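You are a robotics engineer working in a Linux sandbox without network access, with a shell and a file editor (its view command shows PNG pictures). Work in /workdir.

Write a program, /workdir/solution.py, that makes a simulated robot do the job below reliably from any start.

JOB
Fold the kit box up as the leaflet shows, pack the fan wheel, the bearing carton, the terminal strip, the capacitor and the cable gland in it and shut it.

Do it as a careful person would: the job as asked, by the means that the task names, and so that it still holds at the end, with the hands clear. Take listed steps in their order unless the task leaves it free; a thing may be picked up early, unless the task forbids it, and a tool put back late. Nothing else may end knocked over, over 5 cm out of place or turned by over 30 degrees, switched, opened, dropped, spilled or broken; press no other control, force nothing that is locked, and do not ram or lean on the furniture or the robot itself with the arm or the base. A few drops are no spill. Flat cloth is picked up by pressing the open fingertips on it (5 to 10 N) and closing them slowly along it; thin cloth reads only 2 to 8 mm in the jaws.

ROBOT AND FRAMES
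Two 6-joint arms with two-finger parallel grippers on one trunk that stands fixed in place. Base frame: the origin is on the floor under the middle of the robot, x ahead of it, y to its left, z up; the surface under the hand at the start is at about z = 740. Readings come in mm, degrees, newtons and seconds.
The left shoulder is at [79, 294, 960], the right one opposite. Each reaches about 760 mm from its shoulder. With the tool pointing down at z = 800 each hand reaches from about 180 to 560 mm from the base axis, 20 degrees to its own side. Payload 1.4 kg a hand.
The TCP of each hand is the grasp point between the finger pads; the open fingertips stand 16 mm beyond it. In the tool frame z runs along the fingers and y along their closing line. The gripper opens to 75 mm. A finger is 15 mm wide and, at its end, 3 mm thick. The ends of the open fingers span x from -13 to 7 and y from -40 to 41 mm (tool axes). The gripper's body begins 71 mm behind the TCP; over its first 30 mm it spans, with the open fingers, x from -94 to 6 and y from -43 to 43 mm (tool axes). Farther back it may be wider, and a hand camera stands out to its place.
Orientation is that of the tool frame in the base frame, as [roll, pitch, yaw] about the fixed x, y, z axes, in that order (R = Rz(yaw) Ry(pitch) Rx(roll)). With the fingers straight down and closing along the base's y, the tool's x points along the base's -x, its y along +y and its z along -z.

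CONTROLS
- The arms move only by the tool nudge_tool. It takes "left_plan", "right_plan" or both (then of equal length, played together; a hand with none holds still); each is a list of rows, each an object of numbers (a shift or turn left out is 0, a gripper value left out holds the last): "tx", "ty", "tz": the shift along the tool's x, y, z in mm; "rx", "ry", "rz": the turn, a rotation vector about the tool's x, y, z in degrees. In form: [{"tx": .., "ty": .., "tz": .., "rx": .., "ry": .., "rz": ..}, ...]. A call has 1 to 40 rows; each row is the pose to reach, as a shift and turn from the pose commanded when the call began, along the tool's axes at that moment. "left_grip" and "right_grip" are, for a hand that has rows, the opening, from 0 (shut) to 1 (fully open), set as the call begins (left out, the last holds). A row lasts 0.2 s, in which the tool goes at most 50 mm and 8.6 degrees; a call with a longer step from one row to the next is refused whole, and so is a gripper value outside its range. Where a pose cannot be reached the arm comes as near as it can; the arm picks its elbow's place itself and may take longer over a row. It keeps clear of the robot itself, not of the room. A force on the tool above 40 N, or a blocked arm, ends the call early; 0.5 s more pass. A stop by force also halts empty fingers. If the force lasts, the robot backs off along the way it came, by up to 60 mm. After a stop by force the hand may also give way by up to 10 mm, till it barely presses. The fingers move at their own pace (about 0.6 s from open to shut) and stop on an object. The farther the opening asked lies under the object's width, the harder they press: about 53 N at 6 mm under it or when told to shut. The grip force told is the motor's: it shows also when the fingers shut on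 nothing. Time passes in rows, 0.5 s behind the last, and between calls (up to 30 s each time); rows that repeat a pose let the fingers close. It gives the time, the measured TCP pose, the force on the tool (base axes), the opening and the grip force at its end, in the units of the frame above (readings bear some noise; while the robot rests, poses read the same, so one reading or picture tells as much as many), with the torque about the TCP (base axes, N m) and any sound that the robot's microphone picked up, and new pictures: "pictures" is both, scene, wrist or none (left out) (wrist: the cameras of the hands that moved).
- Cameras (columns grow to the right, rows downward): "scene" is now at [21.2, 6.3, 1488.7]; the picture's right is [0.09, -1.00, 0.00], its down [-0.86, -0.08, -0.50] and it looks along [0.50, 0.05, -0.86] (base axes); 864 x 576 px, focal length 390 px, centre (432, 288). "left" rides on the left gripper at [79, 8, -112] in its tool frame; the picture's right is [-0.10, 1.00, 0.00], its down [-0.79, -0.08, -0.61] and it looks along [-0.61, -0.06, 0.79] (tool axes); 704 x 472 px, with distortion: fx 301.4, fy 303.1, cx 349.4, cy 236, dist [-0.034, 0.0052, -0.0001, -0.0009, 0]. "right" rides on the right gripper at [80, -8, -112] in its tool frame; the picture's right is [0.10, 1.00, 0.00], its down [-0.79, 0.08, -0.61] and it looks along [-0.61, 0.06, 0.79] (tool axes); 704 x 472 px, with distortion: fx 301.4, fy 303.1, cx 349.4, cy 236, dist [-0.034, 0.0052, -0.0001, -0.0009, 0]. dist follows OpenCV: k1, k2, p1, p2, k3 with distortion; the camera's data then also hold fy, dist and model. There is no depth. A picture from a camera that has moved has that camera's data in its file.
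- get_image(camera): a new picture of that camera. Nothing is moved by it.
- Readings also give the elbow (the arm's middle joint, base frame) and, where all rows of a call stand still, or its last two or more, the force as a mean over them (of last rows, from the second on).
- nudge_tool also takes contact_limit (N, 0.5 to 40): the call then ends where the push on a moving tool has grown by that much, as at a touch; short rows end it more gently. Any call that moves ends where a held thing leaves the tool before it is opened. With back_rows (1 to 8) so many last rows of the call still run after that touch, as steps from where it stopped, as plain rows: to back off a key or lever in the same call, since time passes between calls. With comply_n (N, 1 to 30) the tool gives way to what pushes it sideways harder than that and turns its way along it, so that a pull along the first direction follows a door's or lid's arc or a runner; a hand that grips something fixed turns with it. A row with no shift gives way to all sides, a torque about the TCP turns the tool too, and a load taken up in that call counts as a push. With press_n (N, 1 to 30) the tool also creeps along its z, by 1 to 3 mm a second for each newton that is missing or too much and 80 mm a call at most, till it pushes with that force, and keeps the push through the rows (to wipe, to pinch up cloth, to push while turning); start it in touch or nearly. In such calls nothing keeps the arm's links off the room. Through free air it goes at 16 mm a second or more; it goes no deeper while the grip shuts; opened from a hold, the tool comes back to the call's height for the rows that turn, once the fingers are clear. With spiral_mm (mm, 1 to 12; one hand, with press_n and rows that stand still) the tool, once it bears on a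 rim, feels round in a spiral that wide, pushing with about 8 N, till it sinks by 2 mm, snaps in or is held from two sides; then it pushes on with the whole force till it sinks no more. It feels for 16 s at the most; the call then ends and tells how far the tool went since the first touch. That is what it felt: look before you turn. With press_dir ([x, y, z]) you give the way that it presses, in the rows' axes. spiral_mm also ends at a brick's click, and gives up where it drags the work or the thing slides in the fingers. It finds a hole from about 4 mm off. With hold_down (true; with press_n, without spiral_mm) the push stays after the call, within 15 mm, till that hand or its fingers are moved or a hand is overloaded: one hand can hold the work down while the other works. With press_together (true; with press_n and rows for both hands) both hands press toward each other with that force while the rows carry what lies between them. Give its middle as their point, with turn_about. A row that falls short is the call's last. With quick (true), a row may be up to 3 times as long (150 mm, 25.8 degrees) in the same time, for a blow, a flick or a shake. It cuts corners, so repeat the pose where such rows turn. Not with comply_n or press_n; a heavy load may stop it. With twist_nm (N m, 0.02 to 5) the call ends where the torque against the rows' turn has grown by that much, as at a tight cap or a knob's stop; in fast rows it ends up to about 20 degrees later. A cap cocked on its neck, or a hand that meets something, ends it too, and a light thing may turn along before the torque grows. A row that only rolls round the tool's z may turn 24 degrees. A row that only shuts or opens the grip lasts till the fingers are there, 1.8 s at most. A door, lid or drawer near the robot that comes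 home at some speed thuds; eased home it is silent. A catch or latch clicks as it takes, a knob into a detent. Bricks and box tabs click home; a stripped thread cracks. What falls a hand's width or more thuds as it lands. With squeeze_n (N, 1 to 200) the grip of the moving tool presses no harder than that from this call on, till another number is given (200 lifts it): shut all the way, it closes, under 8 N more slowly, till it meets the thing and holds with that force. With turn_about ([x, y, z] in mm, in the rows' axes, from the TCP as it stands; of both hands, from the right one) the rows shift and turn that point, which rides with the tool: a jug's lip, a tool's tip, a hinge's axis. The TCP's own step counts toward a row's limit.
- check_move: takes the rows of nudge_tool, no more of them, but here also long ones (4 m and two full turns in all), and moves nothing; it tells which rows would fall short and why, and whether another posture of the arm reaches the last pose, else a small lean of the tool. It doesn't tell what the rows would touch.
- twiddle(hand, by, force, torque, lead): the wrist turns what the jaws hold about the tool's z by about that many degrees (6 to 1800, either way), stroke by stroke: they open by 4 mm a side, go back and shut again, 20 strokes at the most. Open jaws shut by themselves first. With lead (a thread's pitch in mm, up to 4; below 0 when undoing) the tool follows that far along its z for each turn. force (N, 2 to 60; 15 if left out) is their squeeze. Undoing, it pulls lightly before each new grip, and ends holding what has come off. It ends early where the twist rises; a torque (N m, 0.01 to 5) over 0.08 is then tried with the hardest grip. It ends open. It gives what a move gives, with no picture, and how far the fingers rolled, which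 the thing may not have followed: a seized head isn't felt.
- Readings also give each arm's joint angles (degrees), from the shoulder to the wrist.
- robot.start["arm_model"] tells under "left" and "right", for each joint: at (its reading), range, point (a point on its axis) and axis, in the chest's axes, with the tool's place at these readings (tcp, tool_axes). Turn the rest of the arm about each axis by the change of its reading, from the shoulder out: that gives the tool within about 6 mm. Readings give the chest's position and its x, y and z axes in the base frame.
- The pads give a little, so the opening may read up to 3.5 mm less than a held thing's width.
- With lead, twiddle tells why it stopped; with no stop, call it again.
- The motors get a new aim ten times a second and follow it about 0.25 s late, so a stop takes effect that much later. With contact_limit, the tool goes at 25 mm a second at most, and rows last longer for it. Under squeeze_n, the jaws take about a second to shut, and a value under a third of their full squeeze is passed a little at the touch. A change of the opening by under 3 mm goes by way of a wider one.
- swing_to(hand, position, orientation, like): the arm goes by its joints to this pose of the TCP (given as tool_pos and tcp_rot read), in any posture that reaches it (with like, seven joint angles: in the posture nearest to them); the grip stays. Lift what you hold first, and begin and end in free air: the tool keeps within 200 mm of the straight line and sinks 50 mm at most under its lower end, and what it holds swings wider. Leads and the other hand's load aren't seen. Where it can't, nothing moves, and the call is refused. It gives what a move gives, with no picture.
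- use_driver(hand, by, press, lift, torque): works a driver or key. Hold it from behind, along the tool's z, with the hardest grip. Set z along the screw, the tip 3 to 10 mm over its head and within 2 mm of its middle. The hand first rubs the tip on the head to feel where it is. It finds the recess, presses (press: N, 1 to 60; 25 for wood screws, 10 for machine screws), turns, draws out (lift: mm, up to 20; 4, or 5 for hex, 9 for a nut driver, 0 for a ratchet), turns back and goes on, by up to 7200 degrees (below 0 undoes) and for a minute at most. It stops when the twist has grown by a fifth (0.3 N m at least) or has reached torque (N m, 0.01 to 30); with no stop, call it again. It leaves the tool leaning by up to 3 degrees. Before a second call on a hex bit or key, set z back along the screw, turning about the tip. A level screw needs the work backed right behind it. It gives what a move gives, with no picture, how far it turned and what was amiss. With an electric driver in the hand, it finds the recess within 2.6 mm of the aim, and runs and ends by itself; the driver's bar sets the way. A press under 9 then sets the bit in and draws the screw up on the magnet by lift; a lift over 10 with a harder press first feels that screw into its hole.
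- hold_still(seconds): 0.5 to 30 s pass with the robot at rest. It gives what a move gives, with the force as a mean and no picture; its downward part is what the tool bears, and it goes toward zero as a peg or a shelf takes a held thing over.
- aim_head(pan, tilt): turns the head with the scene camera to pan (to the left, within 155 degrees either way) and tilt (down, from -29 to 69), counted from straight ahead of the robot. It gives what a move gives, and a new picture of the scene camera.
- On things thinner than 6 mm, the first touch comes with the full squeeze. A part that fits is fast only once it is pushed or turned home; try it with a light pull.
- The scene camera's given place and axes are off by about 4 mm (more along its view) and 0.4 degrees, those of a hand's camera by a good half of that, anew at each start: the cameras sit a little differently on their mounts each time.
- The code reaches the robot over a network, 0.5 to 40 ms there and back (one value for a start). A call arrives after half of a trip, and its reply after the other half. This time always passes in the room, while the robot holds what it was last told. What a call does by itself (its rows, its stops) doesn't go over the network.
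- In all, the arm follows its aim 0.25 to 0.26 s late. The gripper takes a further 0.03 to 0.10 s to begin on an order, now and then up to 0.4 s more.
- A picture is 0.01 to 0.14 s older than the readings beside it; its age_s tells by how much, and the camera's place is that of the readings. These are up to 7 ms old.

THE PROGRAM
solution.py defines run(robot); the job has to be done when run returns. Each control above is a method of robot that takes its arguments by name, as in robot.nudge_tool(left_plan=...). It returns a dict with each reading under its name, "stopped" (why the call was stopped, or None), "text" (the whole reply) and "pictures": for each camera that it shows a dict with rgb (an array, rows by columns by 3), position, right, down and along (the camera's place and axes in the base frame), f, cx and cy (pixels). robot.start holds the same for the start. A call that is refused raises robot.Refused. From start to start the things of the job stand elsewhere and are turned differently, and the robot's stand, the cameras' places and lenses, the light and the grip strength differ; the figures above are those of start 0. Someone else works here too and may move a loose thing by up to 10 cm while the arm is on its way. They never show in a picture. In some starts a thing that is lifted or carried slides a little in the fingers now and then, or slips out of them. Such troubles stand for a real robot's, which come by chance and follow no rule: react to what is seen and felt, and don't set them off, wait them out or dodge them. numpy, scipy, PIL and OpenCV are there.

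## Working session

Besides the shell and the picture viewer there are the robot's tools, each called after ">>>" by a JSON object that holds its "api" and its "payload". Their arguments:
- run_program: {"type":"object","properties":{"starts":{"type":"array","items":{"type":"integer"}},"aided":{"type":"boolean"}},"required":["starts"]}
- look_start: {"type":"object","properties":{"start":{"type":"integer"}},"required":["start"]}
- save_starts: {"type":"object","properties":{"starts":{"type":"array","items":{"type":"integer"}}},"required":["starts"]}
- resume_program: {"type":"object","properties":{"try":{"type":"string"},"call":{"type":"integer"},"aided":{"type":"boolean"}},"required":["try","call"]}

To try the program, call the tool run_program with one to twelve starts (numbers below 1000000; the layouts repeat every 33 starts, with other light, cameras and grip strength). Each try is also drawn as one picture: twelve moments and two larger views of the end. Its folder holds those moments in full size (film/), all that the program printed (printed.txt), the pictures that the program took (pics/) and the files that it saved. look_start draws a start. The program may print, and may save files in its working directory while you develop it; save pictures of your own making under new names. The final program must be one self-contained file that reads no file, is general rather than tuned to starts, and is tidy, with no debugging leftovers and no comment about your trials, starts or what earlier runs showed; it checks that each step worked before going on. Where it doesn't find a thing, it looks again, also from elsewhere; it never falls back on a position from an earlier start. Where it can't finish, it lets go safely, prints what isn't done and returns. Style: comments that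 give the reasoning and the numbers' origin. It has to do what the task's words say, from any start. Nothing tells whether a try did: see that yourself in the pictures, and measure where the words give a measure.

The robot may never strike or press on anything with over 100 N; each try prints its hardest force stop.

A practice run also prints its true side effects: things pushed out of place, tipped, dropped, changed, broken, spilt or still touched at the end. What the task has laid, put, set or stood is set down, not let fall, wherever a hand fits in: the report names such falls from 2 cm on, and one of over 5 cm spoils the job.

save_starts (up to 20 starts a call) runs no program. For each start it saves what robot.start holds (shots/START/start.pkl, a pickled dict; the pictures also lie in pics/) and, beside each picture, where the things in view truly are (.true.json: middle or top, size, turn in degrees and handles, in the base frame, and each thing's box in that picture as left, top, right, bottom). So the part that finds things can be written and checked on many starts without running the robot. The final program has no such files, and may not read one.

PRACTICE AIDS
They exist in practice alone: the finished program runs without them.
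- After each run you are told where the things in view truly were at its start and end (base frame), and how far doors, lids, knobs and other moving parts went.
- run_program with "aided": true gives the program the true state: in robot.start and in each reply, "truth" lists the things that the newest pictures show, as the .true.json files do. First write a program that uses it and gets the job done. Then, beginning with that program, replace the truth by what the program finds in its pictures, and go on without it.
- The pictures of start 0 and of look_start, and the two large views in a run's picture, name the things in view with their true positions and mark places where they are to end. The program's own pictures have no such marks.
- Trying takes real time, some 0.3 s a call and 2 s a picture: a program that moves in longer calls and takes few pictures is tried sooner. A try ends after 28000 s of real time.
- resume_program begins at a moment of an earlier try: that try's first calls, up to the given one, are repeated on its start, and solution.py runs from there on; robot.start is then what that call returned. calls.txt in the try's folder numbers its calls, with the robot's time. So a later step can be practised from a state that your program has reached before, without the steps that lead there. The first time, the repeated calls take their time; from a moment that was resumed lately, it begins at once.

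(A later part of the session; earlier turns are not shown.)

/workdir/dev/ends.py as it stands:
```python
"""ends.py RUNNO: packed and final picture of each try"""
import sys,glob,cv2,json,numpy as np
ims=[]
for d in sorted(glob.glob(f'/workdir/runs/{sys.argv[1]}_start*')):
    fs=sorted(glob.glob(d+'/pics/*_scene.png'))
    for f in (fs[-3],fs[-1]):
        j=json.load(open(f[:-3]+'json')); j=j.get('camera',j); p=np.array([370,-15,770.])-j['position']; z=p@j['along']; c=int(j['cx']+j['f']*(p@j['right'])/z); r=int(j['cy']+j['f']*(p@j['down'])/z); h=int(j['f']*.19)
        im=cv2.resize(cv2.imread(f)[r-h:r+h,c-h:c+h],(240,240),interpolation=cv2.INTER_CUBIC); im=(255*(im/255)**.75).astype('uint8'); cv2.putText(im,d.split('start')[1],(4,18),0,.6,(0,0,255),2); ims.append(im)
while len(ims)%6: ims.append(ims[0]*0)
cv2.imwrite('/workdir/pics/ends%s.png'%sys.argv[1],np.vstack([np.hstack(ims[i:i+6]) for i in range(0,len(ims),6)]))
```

View /workdir/pics/three116.png

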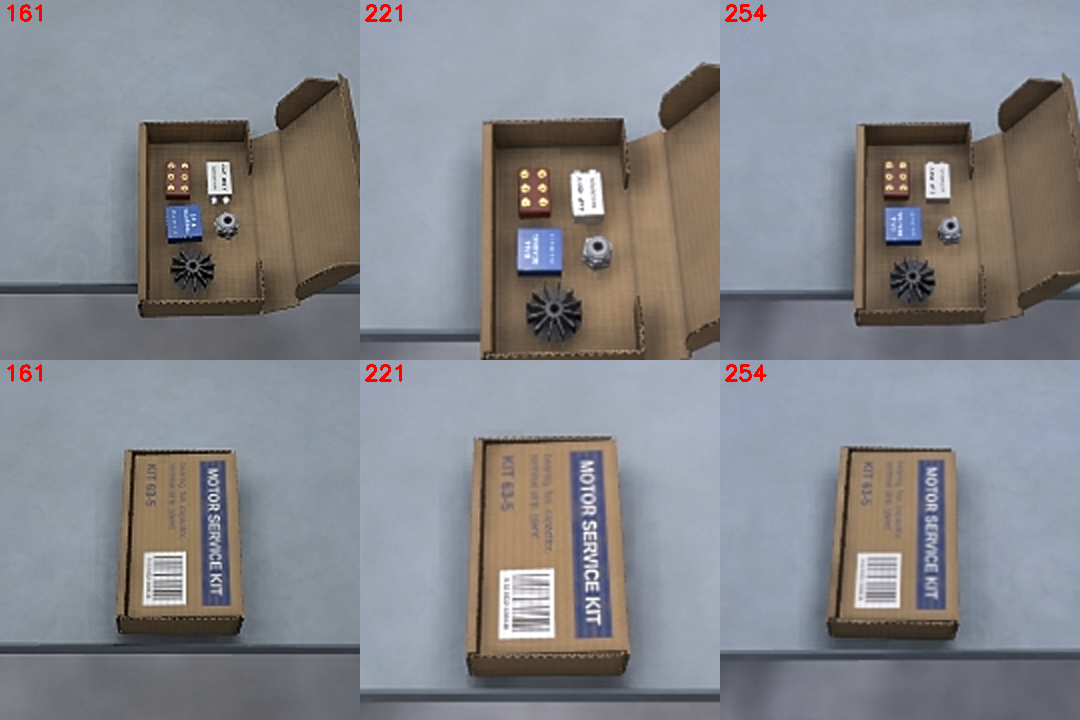

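View /workdir/runs/116_start221/film.png

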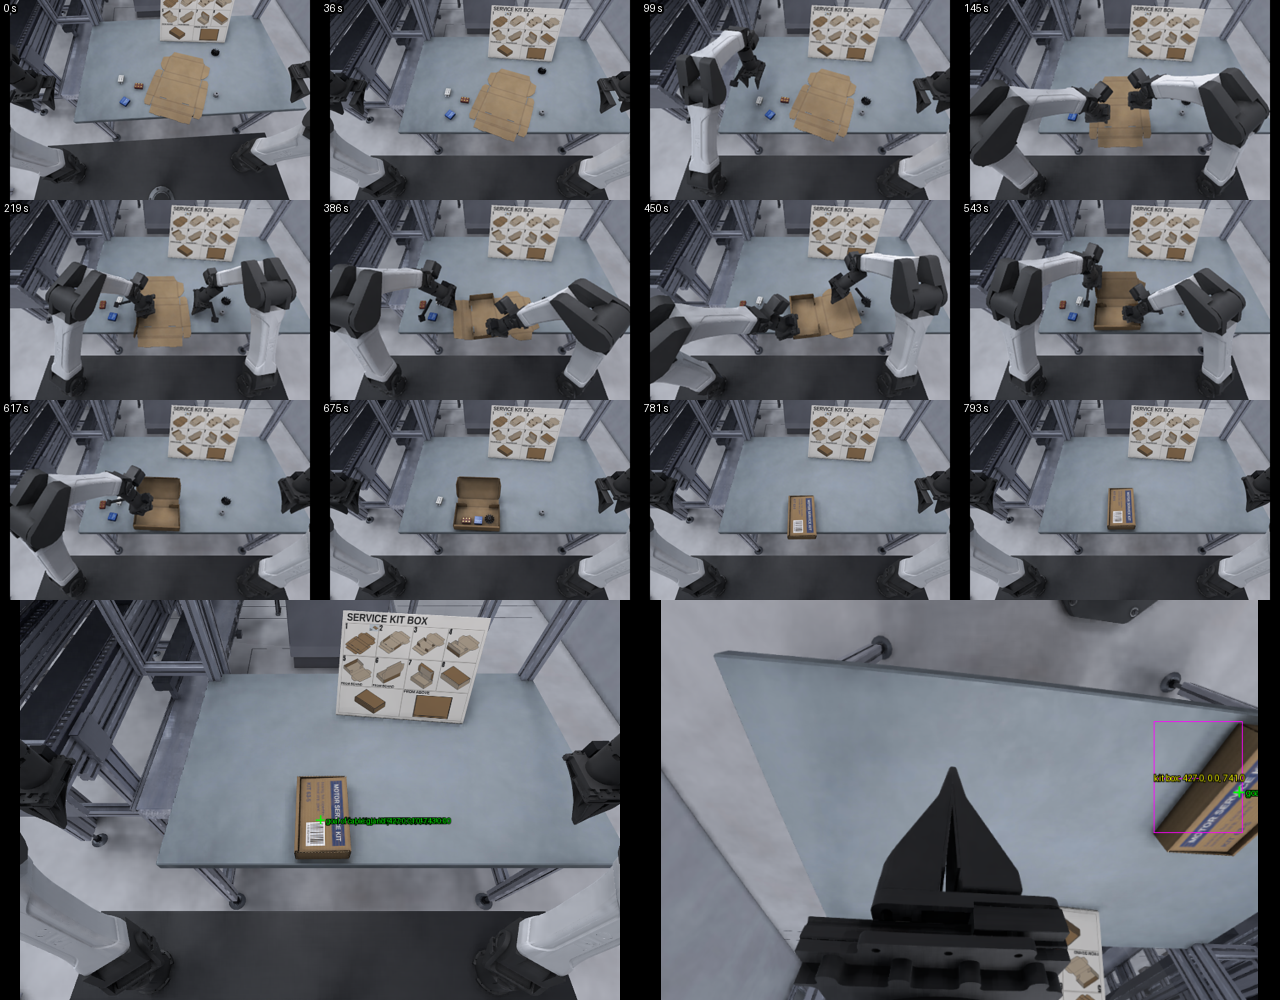

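>>> {"api": "run_program", "payload": {"starts": [990,991,992,993,994,995,996,997,998,999,1008,1012]}}

```text
start 990: the program ran to its end; ended at 833 s after 492 calls; force stops 0; side effects: none; picture: runs/117_start990/film.png
truly, at the start (base frame, mm): kit box middle [486.0, -15.0, 741.0], turned 85.0 degrees; fan wheel middle [401.0, -261.0, 749.0], turned -123.0 degrees; kit box inside top [484.0, -15.0, 743.0], turned 85.0 degrees; bearing carton middle [472.0, 406.0, 748.0], turned 70.0 degrees; terminal strip middle [313.0, 348.0, 751.0], turned -77.0 degrees; capacitor middle [537.0, 262.0, 749.0], turned 109.0 degrees; cable gland middle [499.0, -220.0, 751.0], turned 36.0 degrees; kit box left lid wing middle [301.0, -123.0, 741.0], turned to 0.0 degrees (shut 90.0, open 0.0); kit box lid middle [313.0, 0.0, 741.0], turned to -0.0 degrees (shut 90.0, open 0.0); kit box right lid wing middle [321.0, 123.0, 741.0], turned to 0.0 degrees (shut 90.0, open 0.0); kit box left back ear middle [387.0, -141.0, 741.0], turned to 0.0 degrees (shut 90.0, open 0.0); kit box right back ear middle [409.0, 126.0, 741.0], turned to 0.0 degrees (shut 90.0, open 0.0); kit box back wall middle [397.0, -7.0, 741.0], turned to -0.0 degrees (shut 90.0, open 0.0); kit box lid flap middle [234.0, 6.0, 741.0], turned to -0.0 degrees (shut 90.0, open 0.0); kit box right side middle [497.0, 119.0, 741.0], turned to 0.0 degrees (shut 90.0, open 0.0); kit box left side middle [475.0, -148.0, 741.0], turned to 0.0 degrees (shut 90.0, open 0.0)
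truly, at the end (base frame, mm): kit box middle [367.0, 6.0, 741.0], turned 179.0 degrees; fan wheel middle [307.0, 11.0, 752.0], turned -133.0 degrees; kit box inside top [367.0, 4.0, 743.0], turned 179.0 degrees; capacitor middle [419.0, -24.0, 752.0], turned -1.0 degrees; cable gland middle [357.0, -36.0, 754.0], turned 21.0 degrees
truly, parts that move: kit box left lid wing turns from 90 (shut) to 0 (open) degrees: 0 at the start, 0 to 146.4 on the way, 87.6 at the end; kit box lid turns from 90 (shut) to 0 (open) degrees: -0 at the start, -0.3 to 95.6 on the way, 95.6 at the end; kit box right lid wing turns from 90 (shut) to 0 (open) degrees: 0 at the start, 0 to 145.8 on the way, 87.6 at the end; kit box left back ear turns from 90 (shut) to 0 (open) degrees: 0 at the start, -22.1 to 154.4 on the way, 89.5 at the end; kit box right back ear turns from 90 (shut) to 0 (open) degrees: 0 at the start, -31.7 to 152.1 on the way, 89.4 at the end; kit box back wall turns from 90 (shut) to 0 (open) degrees: -0 at the start, -0.8 to 90.6 on the way, 87.4 at the end; kit box lid flap turns from 90 (shut) to 0 (open) degrees: -0 at the start, -16.6 to 105.4 on the way, 83.9 at the end; kit box right side turns from 90 (shut) to 0 (open) degrees: 0 at the start, 0 to 147.5 on the way, 89.8 at the end
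moving the box: left hand out of reach, approached as far as the arm can; looking again
packing the bearing carton: the bearing carton is not in the fingers; looking again
The box is folded, packed and shut.

start 991: the program ran to its end; ended at 779 s after 468 calls; force stops 0; side effects: none; picture: runs/117_start991/film.png
truly, at the start (base frame, mm): kit box middle [454.0, -58.0, 741.0], turned -62.0 degrees; kit box inside top [456.0, -57.0, 743.0], turned -62.0 degrees; bearing carton middle [328.0, 128.0, 748.0], turned -137.0 degrees; terminal strip middle [386.0, 213.0, 751.0], turned 110.0 degrees; capacitor middle [548.0, 252.0, 749.0], turned 87.0 degrees; cable gland middle [318.0, -344.0, 751.0], turned 95.0 degrees; kit box inner wall middle [331.0, -125.0, 741.0], turned to -0.0 degrees (shut 90.0, open 0.0); kit box wall top middle [353.0, -113.0, 741.0], turned to -0.0 degrees (shut 90.0, open 0.0); kit box front wall middle [376.0, -100.0, 741.0], turned to -0.0 degrees (shut 90.0, open 0.0); kit box right front ear middle [437.0, -220.0, 741.0], turned to -0.0 degrees (shut 90.0, open 0.0); kit box left front ear middle [310.0, 16.0, 741.0], turned to -0.0 degrees (shut 90.0, open 0.0); kit box right side middle [518.0, -176.0, 741.0], turned to 0.0 degrees (shut 90.0, open 0.0); kit box left side middle [391.0, 60.0, 741.0], turned to 0.0 degrees (shut 90.0, open 0.0); kit box back wall middle [533.0, -16.0, 741.0], turned to -0.0 degrees (shut 90.0, open 0.0); kit box right back ear middle [596.0, -134.0, 741.0], turned to 0.0 degrees (shut 90.0, open 0.0); kit box left back ear middle [469.0, 102.0, 741.0], turned to 0.0 degrees (shut 90.0, open 0.0)
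truly, at the end (base frame, mm): kit box middle [378.0, -1.0, 741.0], turned 178.0 degrees; fan wheel middle [314.0, 10.0, 752.0], turned 166.0 degrees; kit box inside top [378.0, -2.0, 743.0], turned 178.0 degrees; cable gland middle [366.0, -37.0, 754.0], turned 95.0 degrees
truly, parts that move: kit box inner wall turns from 90 (shut) to 0 (open) degrees: -0 at the start, -0 to 109.4 on the way, 92 at the end; kit box wall top turns from 90 (shut) to 0 (open) degrees: -0 at the start, -0 to 98.3 on the way, 87.1 at the end; kit box front wall turns from 90 (shut) to 0 (open) degrees: -0 at the start, -0.1 to 92.1 on the way, 89.3 at the end; kit box right front ear turns from 90 (shut) to 0 (open) degrees: -0 at the start, -21.3 to 147.8 on the way, 89.6 at the end; kit box left front ear turns from 90 (shut) to 0 (open) degrees: -0 at the start, -30.4 to 144.8 on the way, 89.6 at the end; kit box right side turns from 90 (shut) to 0 (open) degrees: 0 at the start, 0 to 143.7 on the way, 89.7 at the end; kit box left side turns from 90 (shut) to 0 (open) degrees: 0 at the start, 0 to 147.2 on the way, 89.8 at the end; kit box back wall turns from 90 (shut) to 0 (open) degrees: -0 at the start, -0.6 to 90.6 on the way, 87.4 at the end
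The box is folded, packed and shut.

start 992: the program ran to its end; ended at 751 s after 440 calls; force stops 0; side effects: none; picture: runs/117_start992/film.png
truly, at the start (base frame, mm): kit box middle [417.0, -13.0, 741.0], turned -98.0 degrees; fan wheel middle [566.0, -423.0, 749.0], turned -169.0 degrees; kit box inside top [418.0, -13.0, 743.0], turned -98.0 degrees; bearing carton middle [265.0, 294.0, 748.0], turned 178.0 degrees; terminal strip middle [558.0, 206.0, 751.0], turned -131.0 degrees; capacitor middle [339.0, 214.0, 749.0], turned 88.0 degrees; cable gland middle [454.0, -399.0, 751.0], turned 80.0 degrees; kit box right front ear middle [307.0, -133.0, 741.0], turned to -0.0 degrees (shut 90.0, open 0.0); kit box right side middle [398.0, -146.0, 741.0], turned to 0.0 degrees (shut 90.0, open 0.0); kit box front wall middle [328.0, -1.0, 741.0], turned to -0.0 degrees (shut 90.0, open 0.0); kit box wall top middle [303.0, 3.0, 741.0], turned to -0.0 degrees (shut 90.0, open 0.0); kit box inner wall middle [277.0, 6.0, 741.0], turned to -0.0 degrees (shut 90.0, open 0.0); kit box right back ear middle [486.0, -158.0, 741.0], turned to 0.0 degrees (shut 90.0, open 0.0); kit box back wall middle [505.0, -25.0, 741.0], turned to -0.0 degrees (shut 90.0, open 0.0); kit box left front ear middle [344.0, 132.0, 741.0], turned to -0.0 degrees (shut 90.0, open 0.0); kit box left side middle [435.0, 120.0, 741.0], turned to 0.0 degrees (shut 90.0, open 0.0)
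truly, at the end (base frame, mm): kit box middle [368.0, 8.0, 741.0], turned 179.0 degrees; kit box inside top [368.0, 6.0, 743.0], turned 179.0 degrees; capacitor middle [414.0, -30.0, 752.0], turned -1.0 degrees
truly, parts that move: kit box right front ear turns from 90 (shut) to 0 (open) degrees: -0 at the start, -27.9 to 146.9 on the way, 89.6 at the end; kit box right side turns from 90 (shut) to 0 (open) degrees: 0 at the start, 0 to 146.7 on the way, 89.7 at the end; kit box front wall turns from 90 (shut) to 0 (open) degrees: -0 at the start, -0.1 to 91.4 on the way, 89.4 at the end; kit box wall top turns from 90 (shut) to 0 (open) degrees: -0 at the start, -0 to 97.7 on the way, 80.6 at the end; kit box inner wall turns from 90 (shut) to 0 (open) degrees: -0 at the start, -0 to 112.1 on the way, 98.3 at the end; kit box right back ear turns from 90 (shut) to 0 (open) degrees: 0 at the start, -27.9 to 151.9 on the way, 89.3 at the end; kit box back wall turns from 90 (shut) to 0 (open) degrees: -0 at the start, -0.6 to 90.6 on the way, 87.8 at the end; kit box left front ear turns from 90 (shut) to 0 (open) degrees: -0 at the start, -27.9 to 146.1 on the way, 89.6 at the end
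The box is folded, packed and shut.

start 993: the program ran to its end; ended at 774 s after 465 calls; force stops 1, the hardest at 40 N; side effects: none; picture: runs/117_start993/film.png
truly, at the start (base frame, mm): kit box middle [462.0, 6.0, 741.0], turned -89.0 degrees; fan wheel middle [411.0, -340.0, 749.0], turned -49.0 degrees; kit box inside top [463.0, 6.0, 743.0], turned -89.0 degrees; bearing carton middle [491.0, 304.0, 748.0], turned -169.0 degrees; terminal strip middle [527.0, 231.0, 751.0], turned -17.0 degrees; capacitor middle [379.0, 235.0, 749.0], turned 110.0 degrees; cable gland middle [660.0, -314.0, 751.0], turned -69.0 degrees; kit box left front ear middle [368.0, 139.0, 741.0], turned to -0.0 degrees (shut 90.0, open 0.0); kit box inner wall middle [321.0, 4.0, 741.0], turned to -0.0 degrees (shut 90.0, open 0.0); kit box wall top middle [347.0, 4.0, 741.0], turned to -0.0 degrees (shut 90.0, open 0.0); kit box right front ear middle [372.0, -129.0, 741.0], turned to -0.0 degrees (shut 90.0, open 0.0); kit box front wall middle [372.0, 5.0, 741.0], turned to -0.0 degrees (shut 90.0, open 0.0); kit box left side middle [459.0, 140.0, 741.0], turned to 0.0 degrees (shut 90.0, open 0.0); kit box right side middle [464.0, -128.0, 741.0], turned to 0.0 degrees (shut 90.0, open 0.0); kit box left back ear middle [548.0, 142.0, 741.0], turned to 0.0 degrees (shut 90.0, open 0.0); kit box back wall middle [551.0, 8.0, 741.0], turned to -0.0 degrees (shut 90.0, open 0.0)
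truly, at the end (base frame, mm): kit box middle [372.0, -2.0, 741.0], turned 180.0 degrees; fan wheel middle [309.0, 5.0, 752.0], turned -58.0 degrees; kit box inside top [372.0, -3.0, 743.0], turned 180.0 degrees
truly, parts that move: kit box left front ear turns from 90 (shut) to 0 (open) degrees: -0 at the start, -27.7 to 143.6 on the way, 89.6 at the end; kit box inner wall turns from 90 (shut) to 0 (open) degrees: -0 at the start, -0 to 111 on the way, 97.6 at the end; kit box wall top turns from 90 (shut) to 0 (open) degrees: -0 at the start, -0 to 97.7 on the way, 81.4 at the end; kit box right front ear turns from 90 (shut) to 0 (open) degrees: -0 at the start, -27.4 to 143.2 on the way, 89.6 at the end; kit box front wall turns from 90 (shut) to 0 (open) degrees: -0 at the start, -0.1 to 92.4 on the way, 89.4 at the end; kit box left side turns from 90 (shut) to 0 (open) degrees: 0 at the start, 0 to 146 on the way, 88.9 at the end; kit box right side turns from 90 (shut) to 0 (open) degrees: 0 at the start, 0 to 145.9 on the way, 89.7 at the end; kit box left back ear turns from 90 (shut) to 0 (open) degrees: 0 at the start, -27.7 to 153.7 on the way, 89.4 at the end
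moving the box: stopped in row 31 (right hand): the force on the tool passed its limit at 40 N (the readings are from after the stop); the commanded pose is now the measured one; looking again
The box is folded, packed and shut.

start 994: the program ran to its end; ended at 812 s after 497 calls; force stops 0; side effects: none; picture: runs/117_start994/film.png
truly, at the start (base frame, mm): kit box middle [446.0, -68.0, 741.0], turned -85.0 degrees; fan wheel middle [432.0, -374.0, 749.0], turned -121.0 degrees; kit box inside top [448.0, -68.0, 743.0], turned -85.0 degrees; bearing carton middle [535.0, 179.0, 748.0], turned 162.0 degrees; terminal strip middle [300.0, 138.0, 751.0], turned 113.0 degrees; capacitor middle [498.0, 310.0, 749.0], turned 171.0 degrees; cable gland middle [604.0, -252.0, 751.0], turned -4.0 degrees; kit box right front ear middle [365.0, -209.0, 741.0], turned to -0.0 degrees (shut 90.0, open 0.0); kit box right side middle [457.0, -202.0, 741.0], turned to 0.0 degrees (shut 90.0, open 0.0); kit box wall top middle [331.0, -77.0, 741.0], turned to -0.0 degrees (shut 90.0, open 0.0); kit box inner wall middle [306.0, -79.0, 741.0], turned to -0.0 degrees (shut 90.0, open 0.0); kit box front wall middle [357.0, -75.0, 741.0], turned to -0.0 degrees (shut 90.0, open 0.0); kit box right back ear middle [545.0, -194.0, 741.0], turned to 0.0 degrees (shut 90.0, open 0.0); kit box back wall middle [535.0, -61.0, 741.0], turned to -0.0 degrees (shut 90.0, open 0.0); kit box left front ear middle [344.0, 58.0, 741.0], turned to -0.0 degrees (shut 90.0, open 0.0); kit box left side middle [435.0, 66.0, 741.0], turned to 0.0 degrees (shut 90.0, open 0.0)
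truly, at the end (base frame, mm): kit box middle [379.0, -2.0, 741.0], turned 180.0 degrees; fan wheel middle [317.0, 4.0, 752.0], turned -90.0 degrees; kit box inside top [379.0, -4.0, 743.0], turned 180.0 degrees; terminal strip middle [431.0, 18.0, 754.0], turned 0.0 degrees; cable gland middle [373.0, -39.0, 754.0], turned 9.0 degrees
truly, parts that move: kit box right front ear turns from 90 (shut) to 0 (open) degrees: -0 at the start, -24.2 to 142.6 on the way, 89.6 at the end; kit box right side turns from 90 (shut) to 0 (open) degrees: 0 at the start, 0 to 144.8 on the way, 89.1 at the end; kit box wall top turns from 90 (shut) to 0 (open) degrees: -0 at the start, -0 to 98 on the way, 82.8 at the end; kit box inner wall turns from 90 (shut) to 0 (open) degrees: -0 at the start, -0 to 109.7 on the way, 96.3 at the end; kit box front wall turns from 90 (shut) to 0 (open) degrees: -0 at the start, -0.1 to 92.9 on the way, 89.4 at the end; kit box right back ear turns from 90 (shut) to 0 (open) degrees: 0 at the start, -24.2 to 152.9 on the way, 89.3 at the end; kit box back wall turns from 90 (shut) to 0 (open) degrees: -0 at the start, -0.6 to 90.6 on the way, 87.7 at the end; kit box left front ear turns from 90 (shut) to 0 (open) degrees: -0 at the start, -31.8 to 148 on the way, 89.6 at the end
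bending the back wall: stopped in row 11 (left hand): the held thing left the tool; the commanded pose is now the measured one; looking again
packing the capacitor: stopped in row 20 (left hand): the held thing left the tool; the commanded pose is now the measured one; looking again
The box is folded, packed and shut.

start 995: the program ran to its end; ended at 830 s after 503 calls; force stops 0; side effects: none; picture: runs/117_start995/film.png
truly, at the start (base frame, mm): kit box middle [424.0, 21.0, 741.0], turned -115.0 degrees; fan wheel middle [511.0, -241.0, 749.0], turned 62.0 degrees; kit box inside top [426.0, 20.0, 743.0], turned -115.0 degrees; bearing carton middle [326.0, 275.0, 748.0], turned 101.0 degrees; terminal strip middle [557.0, 233.0, 751.0], turned 14.0 degrees; capacitor middle [518.0, 321.0, 749.0], turned -107.0 degrees; cable gland middle [332.0, -219.0, 751.0], turned -165.0 degrees; kit box left front ear middle [398.0, 181.0, 741.0], turned to -0.0 degrees (shut 90.0, open 0.0); kit box right side middle [367.0, -101.0, 741.0], turned to 0.0 degrees (shut 90.0, open 0.0); kit box right front ear middle [284.0, -62.0, 741.0], turned to -0.0 degrees (shut 90.0, open 0.0); kit box inner wall middle [297.0, 80.0, 741.0], turned to -0.0 degrees (shut 90.0, open 0.0); kit box wall top middle [320.0, 70.0, 741.0], turned to -0.0 degrees (shut 90.0, open 0.0); kit box front wall middle [343.0, 59.0, 741.0], turned to -0.0 degrees (shut 90.0, open 0.0); kit box right back ear middle [447.0, -138.0, 741.0], turned to 0.0 degrees (shut 90.0, open 0.0); kit box left side middle [481.0, 142.0, 741.0], turned to 0.0 degrees (shut 90.0, open 0.0); kit box back wall middle [505.0, -17.0, 741.0], turned to -0.0 degrees (shut 90.0, open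 0.0)
truly, at the end (base frame, mm): kit box middle [381.0, 1.0, 741.0], turned 179.0 degrees; fan wheel middle [318.0, 7.0, 752.0], turned 28.0 degrees; kit box inside top [381.0, -1.0, 743.0], turned 179.0 degrees; bearing carton middle [378.0, 15.0, 751.0], turned -89.0 degrees; terminal strip middle [438.0, 23.0, 754.0], turned 178.0 degrees; capacitor middle [435.0, -32.0, 752.0], turned 0.0 degrees
truly, parts that move: kit box left front ear turns from 90 (shut) to 0 (open) degrees: -0 at the start, -23.2 to 143.7 on the way, 89.6 at the end; kit box right side turns from 90 (shut) to 0 (open) degrees: 0 at the start, 0 to 145 on the way, 89.7 at the end; kit box right front ear turns from 90 (shut) to 0 (open) degrees: -0 at the start, -24.9 to 143.2 on the way, 89.6 at the end; kit box inner wall turns from 90 (shut) to 0 (open) degrees: -0 at the start, -0 to 113.1 on the way, 98 at the end; kit box wall top turns from 90 (shut) to 0 (open) degrees: -0 at the start, -0 to 97.6 on the way, 81 at the end; kit box front wall turns from 90 (shut) to 0 (open) degrees: -0 at the start, -0.1 to 92 on the way, 89.4 at the end; kit box right back ear turns from 90 (shut) to 0 (open) degrees: 0 at the start, -24.8 to 153.7 on the way, 89.3 at the end; kit box left side turns from 90 (shut) to 0 (open) degrees: 0 at the start, 0 to 144.4 on the way, 89.1 at the end
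bending the back wall: stopped in row 1 (left hand): the held thing left the tool; the commanded pose is now the measured one; looking again
The box is folded, packed and shut.

start 996: the program ran to its end; ended at 785 s after 471 calls; force stops 0; side effects: none; picture: runs/117_start996/film.png
truly, at the start (base frame, mm): kit box middle [496.0, -68.0, 741.0], turned 116.0 degrees; fan wheel middle [499.0, -330.0, 749.0], turned -124.0 degrees; kit box inside top [495.0, -69.0, 743.0], turned 116.0 degrees; bearing carton middle [478.0, 380.0, 748.0], turned 84.0 degrees; terminal strip middle [358.0, 125.0, 751.0], turned 127.0 degrees; capacitor middle [340.0, 281.0, 749.0], turned 14.0 degrees; cable gland middle [345.0, -333.0, 751.0], turned 55.0 degrees; kit box lid middle [340.0, -144.0, 741.0], turned to -0.0 degrees (shut 90.0, open 0.0); kit box lid flap middle [269.0, -178.0, 741.0], turned to 0.0 degrees (shut 90.0, open 0.0); kit box right lid wing middle [284.0, -33.0, 741.0], turned to 0.0 degrees (shut 90.0, open 0.0); kit box back wall middle [416.0, -107.0, 741.0], turned to -0.0 degrees (shut 90.0, open 0.0); kit box right side middle [438.0, 53.0, 741.0], turned to 0.0 degrees (shut 90.0, open 0.0); kit box right back ear middle [358.0, 14.0, 741.0], turned to 0.0 degrees (shut 90.0, open 0.0); kit box right front ear middle [520.0, 93.0, 741.0], turned to -0.0 degrees (shut 90.0, open 0.0); kit box left lid wing middle [392.0, -256.0, 741.0], turned to 0.0 degrees (shut 90.0, open 0.0); kit box left back ear middle [475.0, -227.0, 741.0], turned to 0.0 degrees (shut 90.0, open 0.0)
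truly, at the end (base frame, mm): kit box middle [376.0, 2.0, 741.0], turned -179.0 degrees; kit box inside top [376.0, 0.0, 743.0], turned -179.0 degrees; bearing carton middle [375.0, 17.0, 751.0], turned -88.0 degrees; terminal strip middle [430.0, 25.0, 754.0], turned 2.0 degrees; capacitor middle [425.0, -23.0, 752.0], turned -179.0 degrees
truly, parts that move: kit box lid turns from 90 (shut) to 0 (open) degrees: -0 at the start, -0.2 to 95.5 on the way, 95.5 at the end; kit box lid flap turns from 90 (shut) to 0 (open) degrees: 0 at the start, -16 to 105.6 on the way, 84.2 at the end; kit box right lid wing turns from 90 (shut) to 0 (open) degrees: 0 at the start, 0 to 145.3 on the way, 87.6 at the end; kit box back wall turns from 90 (shut) to 0 (open) degrees: -0 at the start, -0.6 to 90.6 on the way, 87.6 at the end; kit box right side turns from 90 (shut) to 0 (open) degrees: 0 at the start, 0 to 146.3 on the way, 89.7 at the end; kit box right back ear turns from 90 (shut) to 0 (open) degrees: 0 at the start, -27.9 to 154.7 on the way, 89.4 at the end; kit box right front ear turns from 90 (shut) to 0 (open) degrees: -0 at the start, -27.9 to 141.3 on the way, 89.6 at the end; kit box left lid wing turns from 90 (shut) to 0 (open) degrees: 0 at the start, 0 to 144.8 on the way, 87.6 at the end
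The box is folded, packed and shut.

start 997: the program ran to its end; ended at 805 s after 481 calls; force stops 0; side effects: none; picture: runs/117_start997/film.png
truly, at the start (base frame, mm): kit box middle [449.0, -110.0, 741.0], turned -124.0 degrees; fan wheel middle [506.0, -415.0, 749.0], turned 134.0 degrees; kit box inside top [451.0, -111.0, 743.0], turned -124.0 degrees; bearing carton middle [517.0, 160.0, 748.0], turned 131.0 degrees; terminal strip middle [448.0, 161.0, 751.0], turned -68.0 degrees; capacitor middle [310.0, 118.0, 749.0], turned -125.0 degrees; cable gland middle [361.0, -310.0, 751.0], turned -87.0 degrees; kit box right side middle [374.0, -222.0, 741.0], turned to 0.0 degrees (shut 90.0, open 0.0); kit box right front ear middle [298.0, -170.0, 741.0], turned to -0.0 degrees (shut 90.0, open 0.0); kit box inner wall middle [333.0, -32.0, 741.0], turned to -0.0 degrees (shut 90.0, open 0.0); kit box wall top middle [354.0, -46.0, 741.0], turned to -0.0 degrees (shut 90.0, open 0.0); kit box right back ear middle [448.0, -271.0, 741.0], turned to 0.0 degrees (shut 90.0, open 0.0); kit box front wall middle [375.0, -60.0, 741.0], turned to -0.0 degrees (shut 90.0, open 0.0); kit box left front ear middle [448.0, 52.0, 741.0], turned to -0.0 degrees (shut 90.0, open 0.0); kit box back wall middle [523.0, -160.0, 741.0], turned to -0.0 degrees (shut 90.0, open 0.0); kit box right lid wing middle [526.0, -311.0, 741.0], turned to 0.0 degrees (shut 90.0, open 0.0)
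truly, at the end (base frame, mm): kit box middle [370.0, 4.0, 741.0], turned -180.0 degrees; fan wheel middle [309.0, 9.0, 752.0], turned 134.0 degrees; kit box inside top [370.0, 2.0, 743.0], turned -180.0 degrees; bearing carton middle [366.0, 19.0, 751.0], turned 0.0 degrees; terminal strip middle [423.0, 25.0, 754.0], turned 179.0 degrees; capacitor middle [419.0, -26.0, 752.0], turned 1.0 degrees; cable gland middle [361.0, -35.0, 754.0], turned -94.0 degrees
truly, parts that move: kit box right side turns from 90 (shut) to 0 (open) degrees: 0 at the start, 0 to 147.1 on the way, 89.4 at the end; kit box right front ear turns from 90 (shut) to 0 (open) degrees: -0 at the start, -29.8 to 143.4 on the way, 89.6 at the end; kit box inner wall turns from 90 (shut) to 0 (open) degrees: -0 at the start, -0 to 111.6 on the way, 97.5 at the end; kit box wall top turns from 90 (shut) to 0 (open) degrees: -0 at the start, -0 to 97.5 on the way, 81.4 at the end; kit box right back ear turns from 90 (shut) to 0 (open) degrees: 0 at the start, -29.7 to 153.2 on the way, 89.3 at the end; kit box front wall turns from 90 (shut) to 0 (open) degrees: -0 at the start, -0.1 to 91.7 on the way, 89.4 at the end; kit box left front ear turns from 90 (shut) to 0 (open) degrees: -0 at the start, -21.2 to 144.1 on the way, 89.6 at the end; kit box back wall turns from 90 (shut) to 0 (open) degrees: -0 at the start, -0.7 to 90.6 on the way, 87.7 at the end
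The box is folded, packed and shut.

start 998: the program ran to its end; ended at 795 s after 481 calls; force stops 0; side effects: none; picture: runs/117_start998/film.png
truly, at the start (base frame, mm): kit box middle [370.0, -112.0, 741.0], turned -71.0 degrees; fan wheel middle [465.0, -326.0, 749.0], turned -102.0 degrees; kit box inside top [372.0, -112.0, 743.0], turned -71.0 degrees; bearing carton middle [442.0, 190.0, 748.0], turned -155.0 degrees; terminal strip middle [250.0, 243.0, 751.0], turned -145.0 degrees; capacitor middle [335.0, 188.0, 749.0], turned 94.0 degrees; cable gland middle [385.0, -307.0, 751.0], turned 81.0 degrees; kit box right front ear middle [327.0, -269.0, 741.0], turned to -0.0 degrees (shut 90.0, open 0.0); kit box front wall middle [286.0, -141.0, 741.0], turned to -0.0 degrees (shut 90.0, open 0.0); kit box right side middle [414.0, -239.0, 741.0], turned to 0.0 degrees (shut 90.0, open 0.0); kit box wall top middle [261.0, -150.0, 741.0], turned to -0.0 degrees (shut 90.0, open 0.0); kit box inner wall middle [237.0, -158.0, 741.0], turned to -0.0 degrees (shut 90.0, open 0.0); kit box left side middle [326.0, 15.0, 741.0], turned to 0.0 degrees (shut 90.0, open 0.0); kit box left front ear middle [239.0, -16.0, 741.0], turned to -0.0 degrees (shut 90.0, open 0.0); kit box right back ear middle [498.0, -210.0, 741.0], turned to 0.0 degrees (shut 90.0, open 0.0); kit box back wall middle [454.0, -83.0, 741.0], turned to -0.0 degrees (shut 90.0, open 0.0)
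truly, at the end (base frame, mm): kit box middle [375.0, -15.0, 741.0], turned -179.0 degrees; fan wheel middle [312.0, -8.0, 752.0], turned -108.0 degrees; kit box inside top [375.0, -17.0, 743.0], turned -179.0 degrees; cable gland middle [366.0, -50.0, 754.0], turned 135.0 degrees
truly, parts that move: kit box right front ear turns from 90 (shut) to 0 (open) degrees: -0 at the start, -29.1 to 144 on the way, 89.6 at the end; kit box front wall turns from 90 (shut) to 0 (open) degrees: -0 at the start, -0 to 91.5 on the way, 89.4 at the end; kit box right side turns from 90 (shut) to 0 (open) degrees: 0 at the start, 0 to 146.9 on the way, 89.6 at the end; kit box wall top turns from 90 (shut) to 0 (open) degrees: -0 at the start, -0 to 97.5 on the way, 80.5 at the end; kit box inner wall turns from 90 (shut) to 0 (open) degrees: -0 at the start, -0 to 110.5 on the way, 98.5 at the end; kit box left side turns from 90 (shut) to 0 (open) degrees: 0 at the start, 0 to 144.8 on the way, 89.7 at the end; kit box left front ear turns from 90 (shut) to 0 (open) degrees: -0 at the start, -24.3 to 144.4 on the way, 89.6 at the end; kit box right back ear turns from 90 (shut) to 0 (open) degrees: 0 at the start, -29.1 to 152.9 on the way, 89.5 at the end
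The box is folded, packed and shut.

start 999: the program ran to its end; ended at 791 s after 473 calls; force stops 0; side effects: none; picture: runs/117_start999/film.png
truly, at the start (base frame, mm): kit box middle [514.0, -116.0, 741.0], turned 104.0 degrees; fan wheel middle [537.0, -359.0, 749.0], turned -50.0 degrees; kit box inside top [512.0, -116.0, 743.0], turned 104.0 degrees; bearing carton middle [369.0, 125.0, 748.0], turned -166.0 degrees; terminal strip middle [565.0, 196.0, 751.0], turned 24.0 degrees; capacitor middle [464.0, 153.0, 749.0], turned 79.0 degrees; cable gland middle [299.0, -374.0, 751.0], turned -38.0 degrees; kit box lid middle [345.0, -157.0, 741.0], turned to -0.0 degrees (shut 90.0, open 0.0); kit box lid flap middle [268.0, -176.0, 741.0], turned to 0.0 degrees (shut 90.0, open 0.0); kit box left lid wing middle [372.0, -278.0, 741.0], turned to 0.0 degrees (shut 90.0, open 0.0); kit box back wall middle [427.0, -137.0, 741.0], turned to -0.0 degrees (shut 90.0, open 0.0); kit box left back ear middle [459.0, -267.0, 741.0], turned to 0.0 degrees (shut 90.0, open 0.0); kit box right lid wing middle [313.0, -37.0, 741.0], turned to 0.0 degrees (shut 90.0, open 0.0); kit box right back ear middle [396.0, -7.0, 741.0], turned to 0.0 degrees (shut 90.0, open 0.0); kit box left side middle [545.0, -246.0, 741.0], turned to 0.0 degrees (shut 90.0, open 0.0); kit box right side middle [482.0, 15.0, 741.0], turned to 0.0 degrees (shut 90.0, open 0.0)
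truly, at the end (base frame, mm): kit box middle [365.0, 3.0, 741.0], turned 180.0 degrees; fan wheel middle [305.0, 12.0, 752.0], turned -38.0 degrees; kit box inside top [365.0, 1.0, 743.0], turned 180.0 degrees; terminal strip middle [419.0, 26.0, 754.0], turned 180.0 degrees; capacitor middle [415.0, -23.0, 752.0], turned 1.0 degrees
truly, parts that move: kit box lid turns from 90 (shut) to 0 (open) degrees: -0 at the start, -0.1 to 95.3 on the way, 95.3 at the end; kit box lid flap turns from 90 (shut) to 0 (open) degrees: 0 at the start, -16.9 to 105.7 on the way, 84.4 at the end; kit box left lid wing turns from 90 (shut) to 0 (open) degrees: 0 at the start, 0 to 144.9 on the way, 87.6 at the end; kit box back wall turns from 90 (shut) to 0 (open) degrees: -0 at the start, -0.6 to 90.6 on the way, 87.8 at the end; kit box left back ear turns from 90 (shut) to 0 (open) degrees: 0 at the start, -27.4 to 152.3 on the way, 89.4 at the end; kit box right lid wing turns from 90 (shut) to 0 (open) degrees: 0 at the start, 0 to 145 on the way, 87.6 at the end; kit box right back ear turns from 90 (shut) to 0 (open) degrees: 0 at the start, -28 to 153.6 on the way, 89.3 at the end; kit box left side turns from 90 (shut) to 0 (open) degrees: 0 at the start, 0 to 145.9 on the way, 89.1 at the end
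The box is folded, packed and shut.

start 1008: the program ran to its end; ended at 818 s after 500 calls; force stops 0; side effects: none; picture: runs/117_start1008/film.png
truly, at the start (base frame, mm): kit box middle [392.0, -36.0, 741.0], turned 35.0 degrees; fan wheel middle [418.0, -315.0, 749.0], turned 38.0 degrees; kit box inside top [391.0, -34.0, 743.0], turned 35.0 degrees; bearing carton middle [306.0, 316.0, 748.0], turned 146.0 degrees; terminal strip middle [232.0, 240.0, 751.0], turned -170.0 degrees; capacitor middle [265.0, 391.0, 749.0], turned -33.0 degrees; cable gland middle [324.0, -251.0, 751.0], turned 100.0 degrees; kit box left side middle [282.0, -113.0, 741.0], turned to 0.0 degrees (shut 90.0, open 0.0); kit box left front ear middle [335.0, -188.0, 741.0], turned to -0.0 degrees (shut 90.0, open 0.0); kit box left back ear middle [232.0, -40.0, 741.0], turned to 0.0 degrees (shut 90.0, open 0.0); kit box front wall middle [444.0, -109.0, 741.0], turned to -0.0 degrees (shut 90.0, open 0.0); kit box wall top middle [458.0, -130.0, 741.0], turned to -0.0 degrees (shut 90.0, open 0.0); kit box back wall middle [341.0, 37.0, 741.0], turned to -0.0 degrees (shut 90.0, open 0.0); kit box inner wall middle [473.0, -150.0, 741.0], turned to -0.0 degrees (shut 90.0, open 0.0); kit box lid flap middle [247.0, 171.0, 741.0], turned to 0.0 degrees (shut 90.0, open 0.0); kit box lid middle [292.0, 106.0, 741.0], turned to -0.0 degrees (shut 90.0, open 0.0)
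truly, at the end (base frame, mm): kit box middle [373.0, 2.0, 741.0], turned -180.0 degrees; kit box inside top [373.0, 0.0, 743.0], turned -180.0 degrees; bearing carton middle [370.0, 16.0, 751.0], turned -1.0 degrees; terminal strip middle [427.0, 23.0, 754.0], turned -1.0 degrees
truly, parts that move: kit box left side turns from 90 (shut) to 0 (open) degrees: 0 at the start, 0 to 145.8 on the way, 89 at the end; kit box left front ear turns from 90 (shut) to 0 (open) degrees: -0 at the start, -27.2 to 145.1 on the way, 89.6 at the end; kit box left back ear turns from 90 (shut) to 0 (open) degrees: 0 at the start, -27.1 to 152.4 on the way, 89.3 at the end; kit box front wall turns from 90 (shut) to 0 (open) degrees: -0 at the start, -0.2 to 91.4 on the way, 89.4 at the end; kit box wall top turns from 90 (shut) to 0 (open) degrees: -0 at the start, -0.8 to 97.8 on the way, 84.4 at the end; kit box back wall turns from 90 (shut) to 0 (open) degrees: -0 at the start, -0.6 to 90.6 on the way, 88.2 at the end; kit box inner wall turns from 90 (shut) to 0 (open) degrees: -0 at the start, -0 to 110.8 on the way, 94.7 at the end; kit box lid flap turns from 90 (shut) to 0 (open) degrees: 0 at the start, -16.6 to 108.9 on the way, 84.9 at the end
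bending the back wall: stopped in row 1 (left hand): the held thing left the tool; the commanded pose is now the measured one; looking again
The box is folded, packed and shut.

start 1012: the program ran to its end; ended at 842 s after 495 calls; force stops 0; side effects: none; picture: runs/117_start1012/film.png
truly, at the start (base frame, mm): kit box middle [357.0, -150.0, 741.0], turned -100.0 degrees; fan wheel middle [432.0, -461.0, 749.0], turned -139.0 degrees; kit box inside top [359.0, -150.0, 743.0], turned -100.0 degrees; bearing carton middle [468.0, 291.0, 748.0], turned -92.0 degrees; terminal strip middle [496.0, 214.0, 751.0], turned -76.0 degrees; capacitor middle [239.0, 185.0, 749.0], turned -16.0 degrees; cable gland middle [335.0, -437.0, 751.0], turned -87.0 degrees; kit box right side middle [333.0, -282.0, 741.0], turned to 0.0 degrees (shut 90.0, open 0.0); kit box right front ear middle [243.0, -266.0, 741.0], turned to -0.0 degrees (shut 90.0, open 0.0); kit box right back ear middle [421.0, -298.0, 741.0], turned to 0.0 degrees (shut 90.0, open 0.0); kit box front wall middle [269.0, -134.0, 741.0], turned to -0.0 degrees (shut 90.0, open 0.0); kit box wall top middle [244.0, -130.0, 741.0], turned to -0.0 degrees (shut 90.0, open 0.0); kit box inner wall middle [219.0, -125.0, 741.0], turned to -0.0 degrees (shut 90.0, open 0.0); kit box back wall middle [445.0, -166.0, 741.0], turned to -0.0 degrees (shut 90.0, open 0.0); kit box right lid wing middle [508.0, -303.0, 741.0], turned to 0.0 degrees (shut 90.0, open 0.0); kit box lid middle [528.0, -181.0, 741.0], turned to -0.0 degrees (shut 90.0, open 0.0)
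truly, at the end (base frame, mm): kit box middle [362.0, -2.0, 741.0], turned -179.0 degrees; kit box inside top [362.0, -4.0, 743.0], turned -179.0 degrees; bearing carton middle [359.0, 15.0, 751.0], turned 91.0 degrees
truly, parts that move: kit box right side turns from 90 (shut) to 0 (open) degrees: 0 at the start, 0 to 144.2 on the way, 89.7 at the end; kit box right front ear turns from 90 (shut) to 0 (open) degrees: -0 at the start, -22.7 to 145.8 on the way, 89.6 at the end; kit box right back ear turns from 90 (shut) to 0 (open) degrees: 0 at the start, -22.6 to 152.8 on the way, 89.4 at the end; kit box front wall turns from 90 (shut) to 0 (open) degrees: -0 at the start, -0 to 92.8 on the way, 89.4 at the end; kit box wall top turns from 90 (shut) to 0 (open) degrees: -0 at the start, -0.1 to 97.9 on the way, 80.5 at the end; kit box inner wall turns from 90 (shut) to 0 (open) degrees: -0 at the start, -0 to 111.5 on the way, 98.5 at the end; kit box back wall turns from 90 (shut) to 0 (open) degrees: -0 at the start, -0.5 to 90.6 on the way, 87.9 at the end; kit box right lid wing turns from 90 (shut) to 0 (open) degrees: 0 at the start, 0 to 145.3 on the way, 87.6 at the end
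The box is folded, packed and shut.
```

```bash
cd /workdir && python dev/ends.py 117; awk '{printf "%s:%s%s ", $1, $2, substr($4,1,2)}' runs/117_start993/calls.txt | tr ' ' '\n' | awk -F: '{t=$2+0; if (t-p>5.5 && $2 ~ /nu/) printf "%s(+%.1f) ", $0, t-p; p=t}'
```

```text
144:227.7nu(+5.9) 149:245.5nu(+5.9) 162:272.4nu(+5.7) 167:290.1nu(+5.8) 180:317.7nu(+6.7) 272:458.2nu(+5.6) 376:644.6nu(+6.2) 412:698.3nu(+5.8) 422:715.4nu(+5.6) 
```

View /workdir/pics/ends117.png

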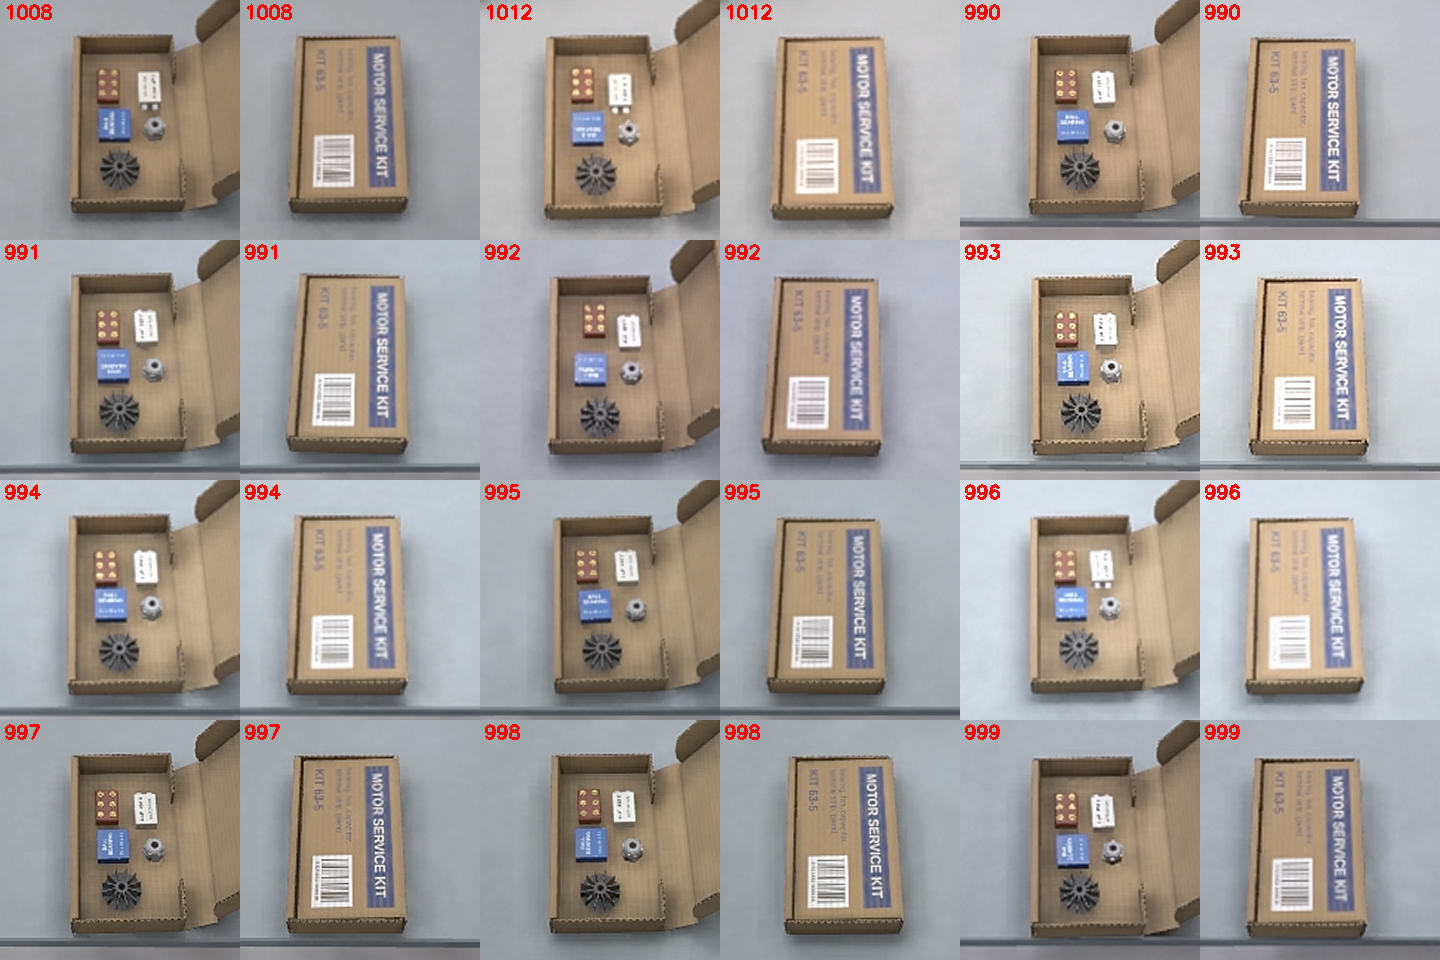

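```bash
cd /workdir && sed -n 172,200p runs/117_start993/calls.txt | tr '\n' ';'; echo; sed -n 266,280p runs/117_start993/calls.txt | tr '\n' ';'; echo; python - <<'EOF'
import glob,cv2,numpy as np
d='runs/117_start993'
calls=[l.split() for l in open(d+'/calls.txt') if l[0].isdigit()]
looks=[int(c[0]) for c in calls if c[3] in('get_image','aim_head')]
fs=sorted(glob.glob(d+'/pics/*_scene.png'))[1:]
i=[k for k,n in enumerate(looks) if n>180][0]; print(len(looks),len(fs),looks[i-1:i+2])
cv2.imwrite('pics/s993.png',np.hstack([cv2.imread(fs[k])[110:430,240:680] for k in (i-1,i)]))
EOF
cmp solution.py runs/117_start993/solution.py && echo "solution.py is the file that was run"
```

```text
172 302.1 s swing_to;173 303.6 s swing_to;174 303.6 s get_image;175 305.7 s swing_to;176 306.8 s nudge_tool;177 308.3 s swing_to;178 309.4 s nudge_tool;179 311.0 s nudge_tool;180 317.7 s nudge_tool;181 318.4 s swing_to;182 319.3 s nudge_tool;183 321.0 s nudge_tool;184 321.8 s swing_to;185 322.7 s nudge_tool;186 324.4 s nudge_tool;187 325.9 s swing_to;188 327.4 s swing_to;189 327.4 s get_image;190 329.2 s swing_to;191 330.4 s nudge_tool;192 331.8 s swing_to;193 332.9 s nudge_tool;194 334.7 s nudge_tool;195 338.1 s nudge_tool;196 339.0 s nudge_tool;197 341.1 s nudge_tool;198 342.6 s swing_to;199 344.2 s swing_to;200 344.2 s get_image;
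266 447.3 s swing_to;267 448.6 s swing_to;268 448.6 s get_image;269 450.6 s swing_to;270 451.7 s nudge_tool;271 452.6 s nudge_tool;272 458.2 s nudge_tool;273 459.1 s nudge_tool;274 460.2 s nudge_tool;275 462.0 s swing_to;276 462.0 s get_image;277 464.0 s swing_to;278 464.9 s nudge_tool;279 466.9 s nudge_tool;280 468.0 s nudge_tool;
32 32 [174, 189, 200]
solution.py is the file that was run
```

View /workdir/pics/s993.png

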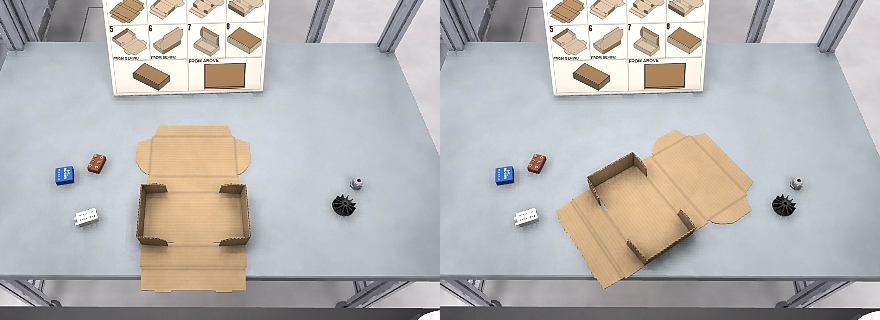

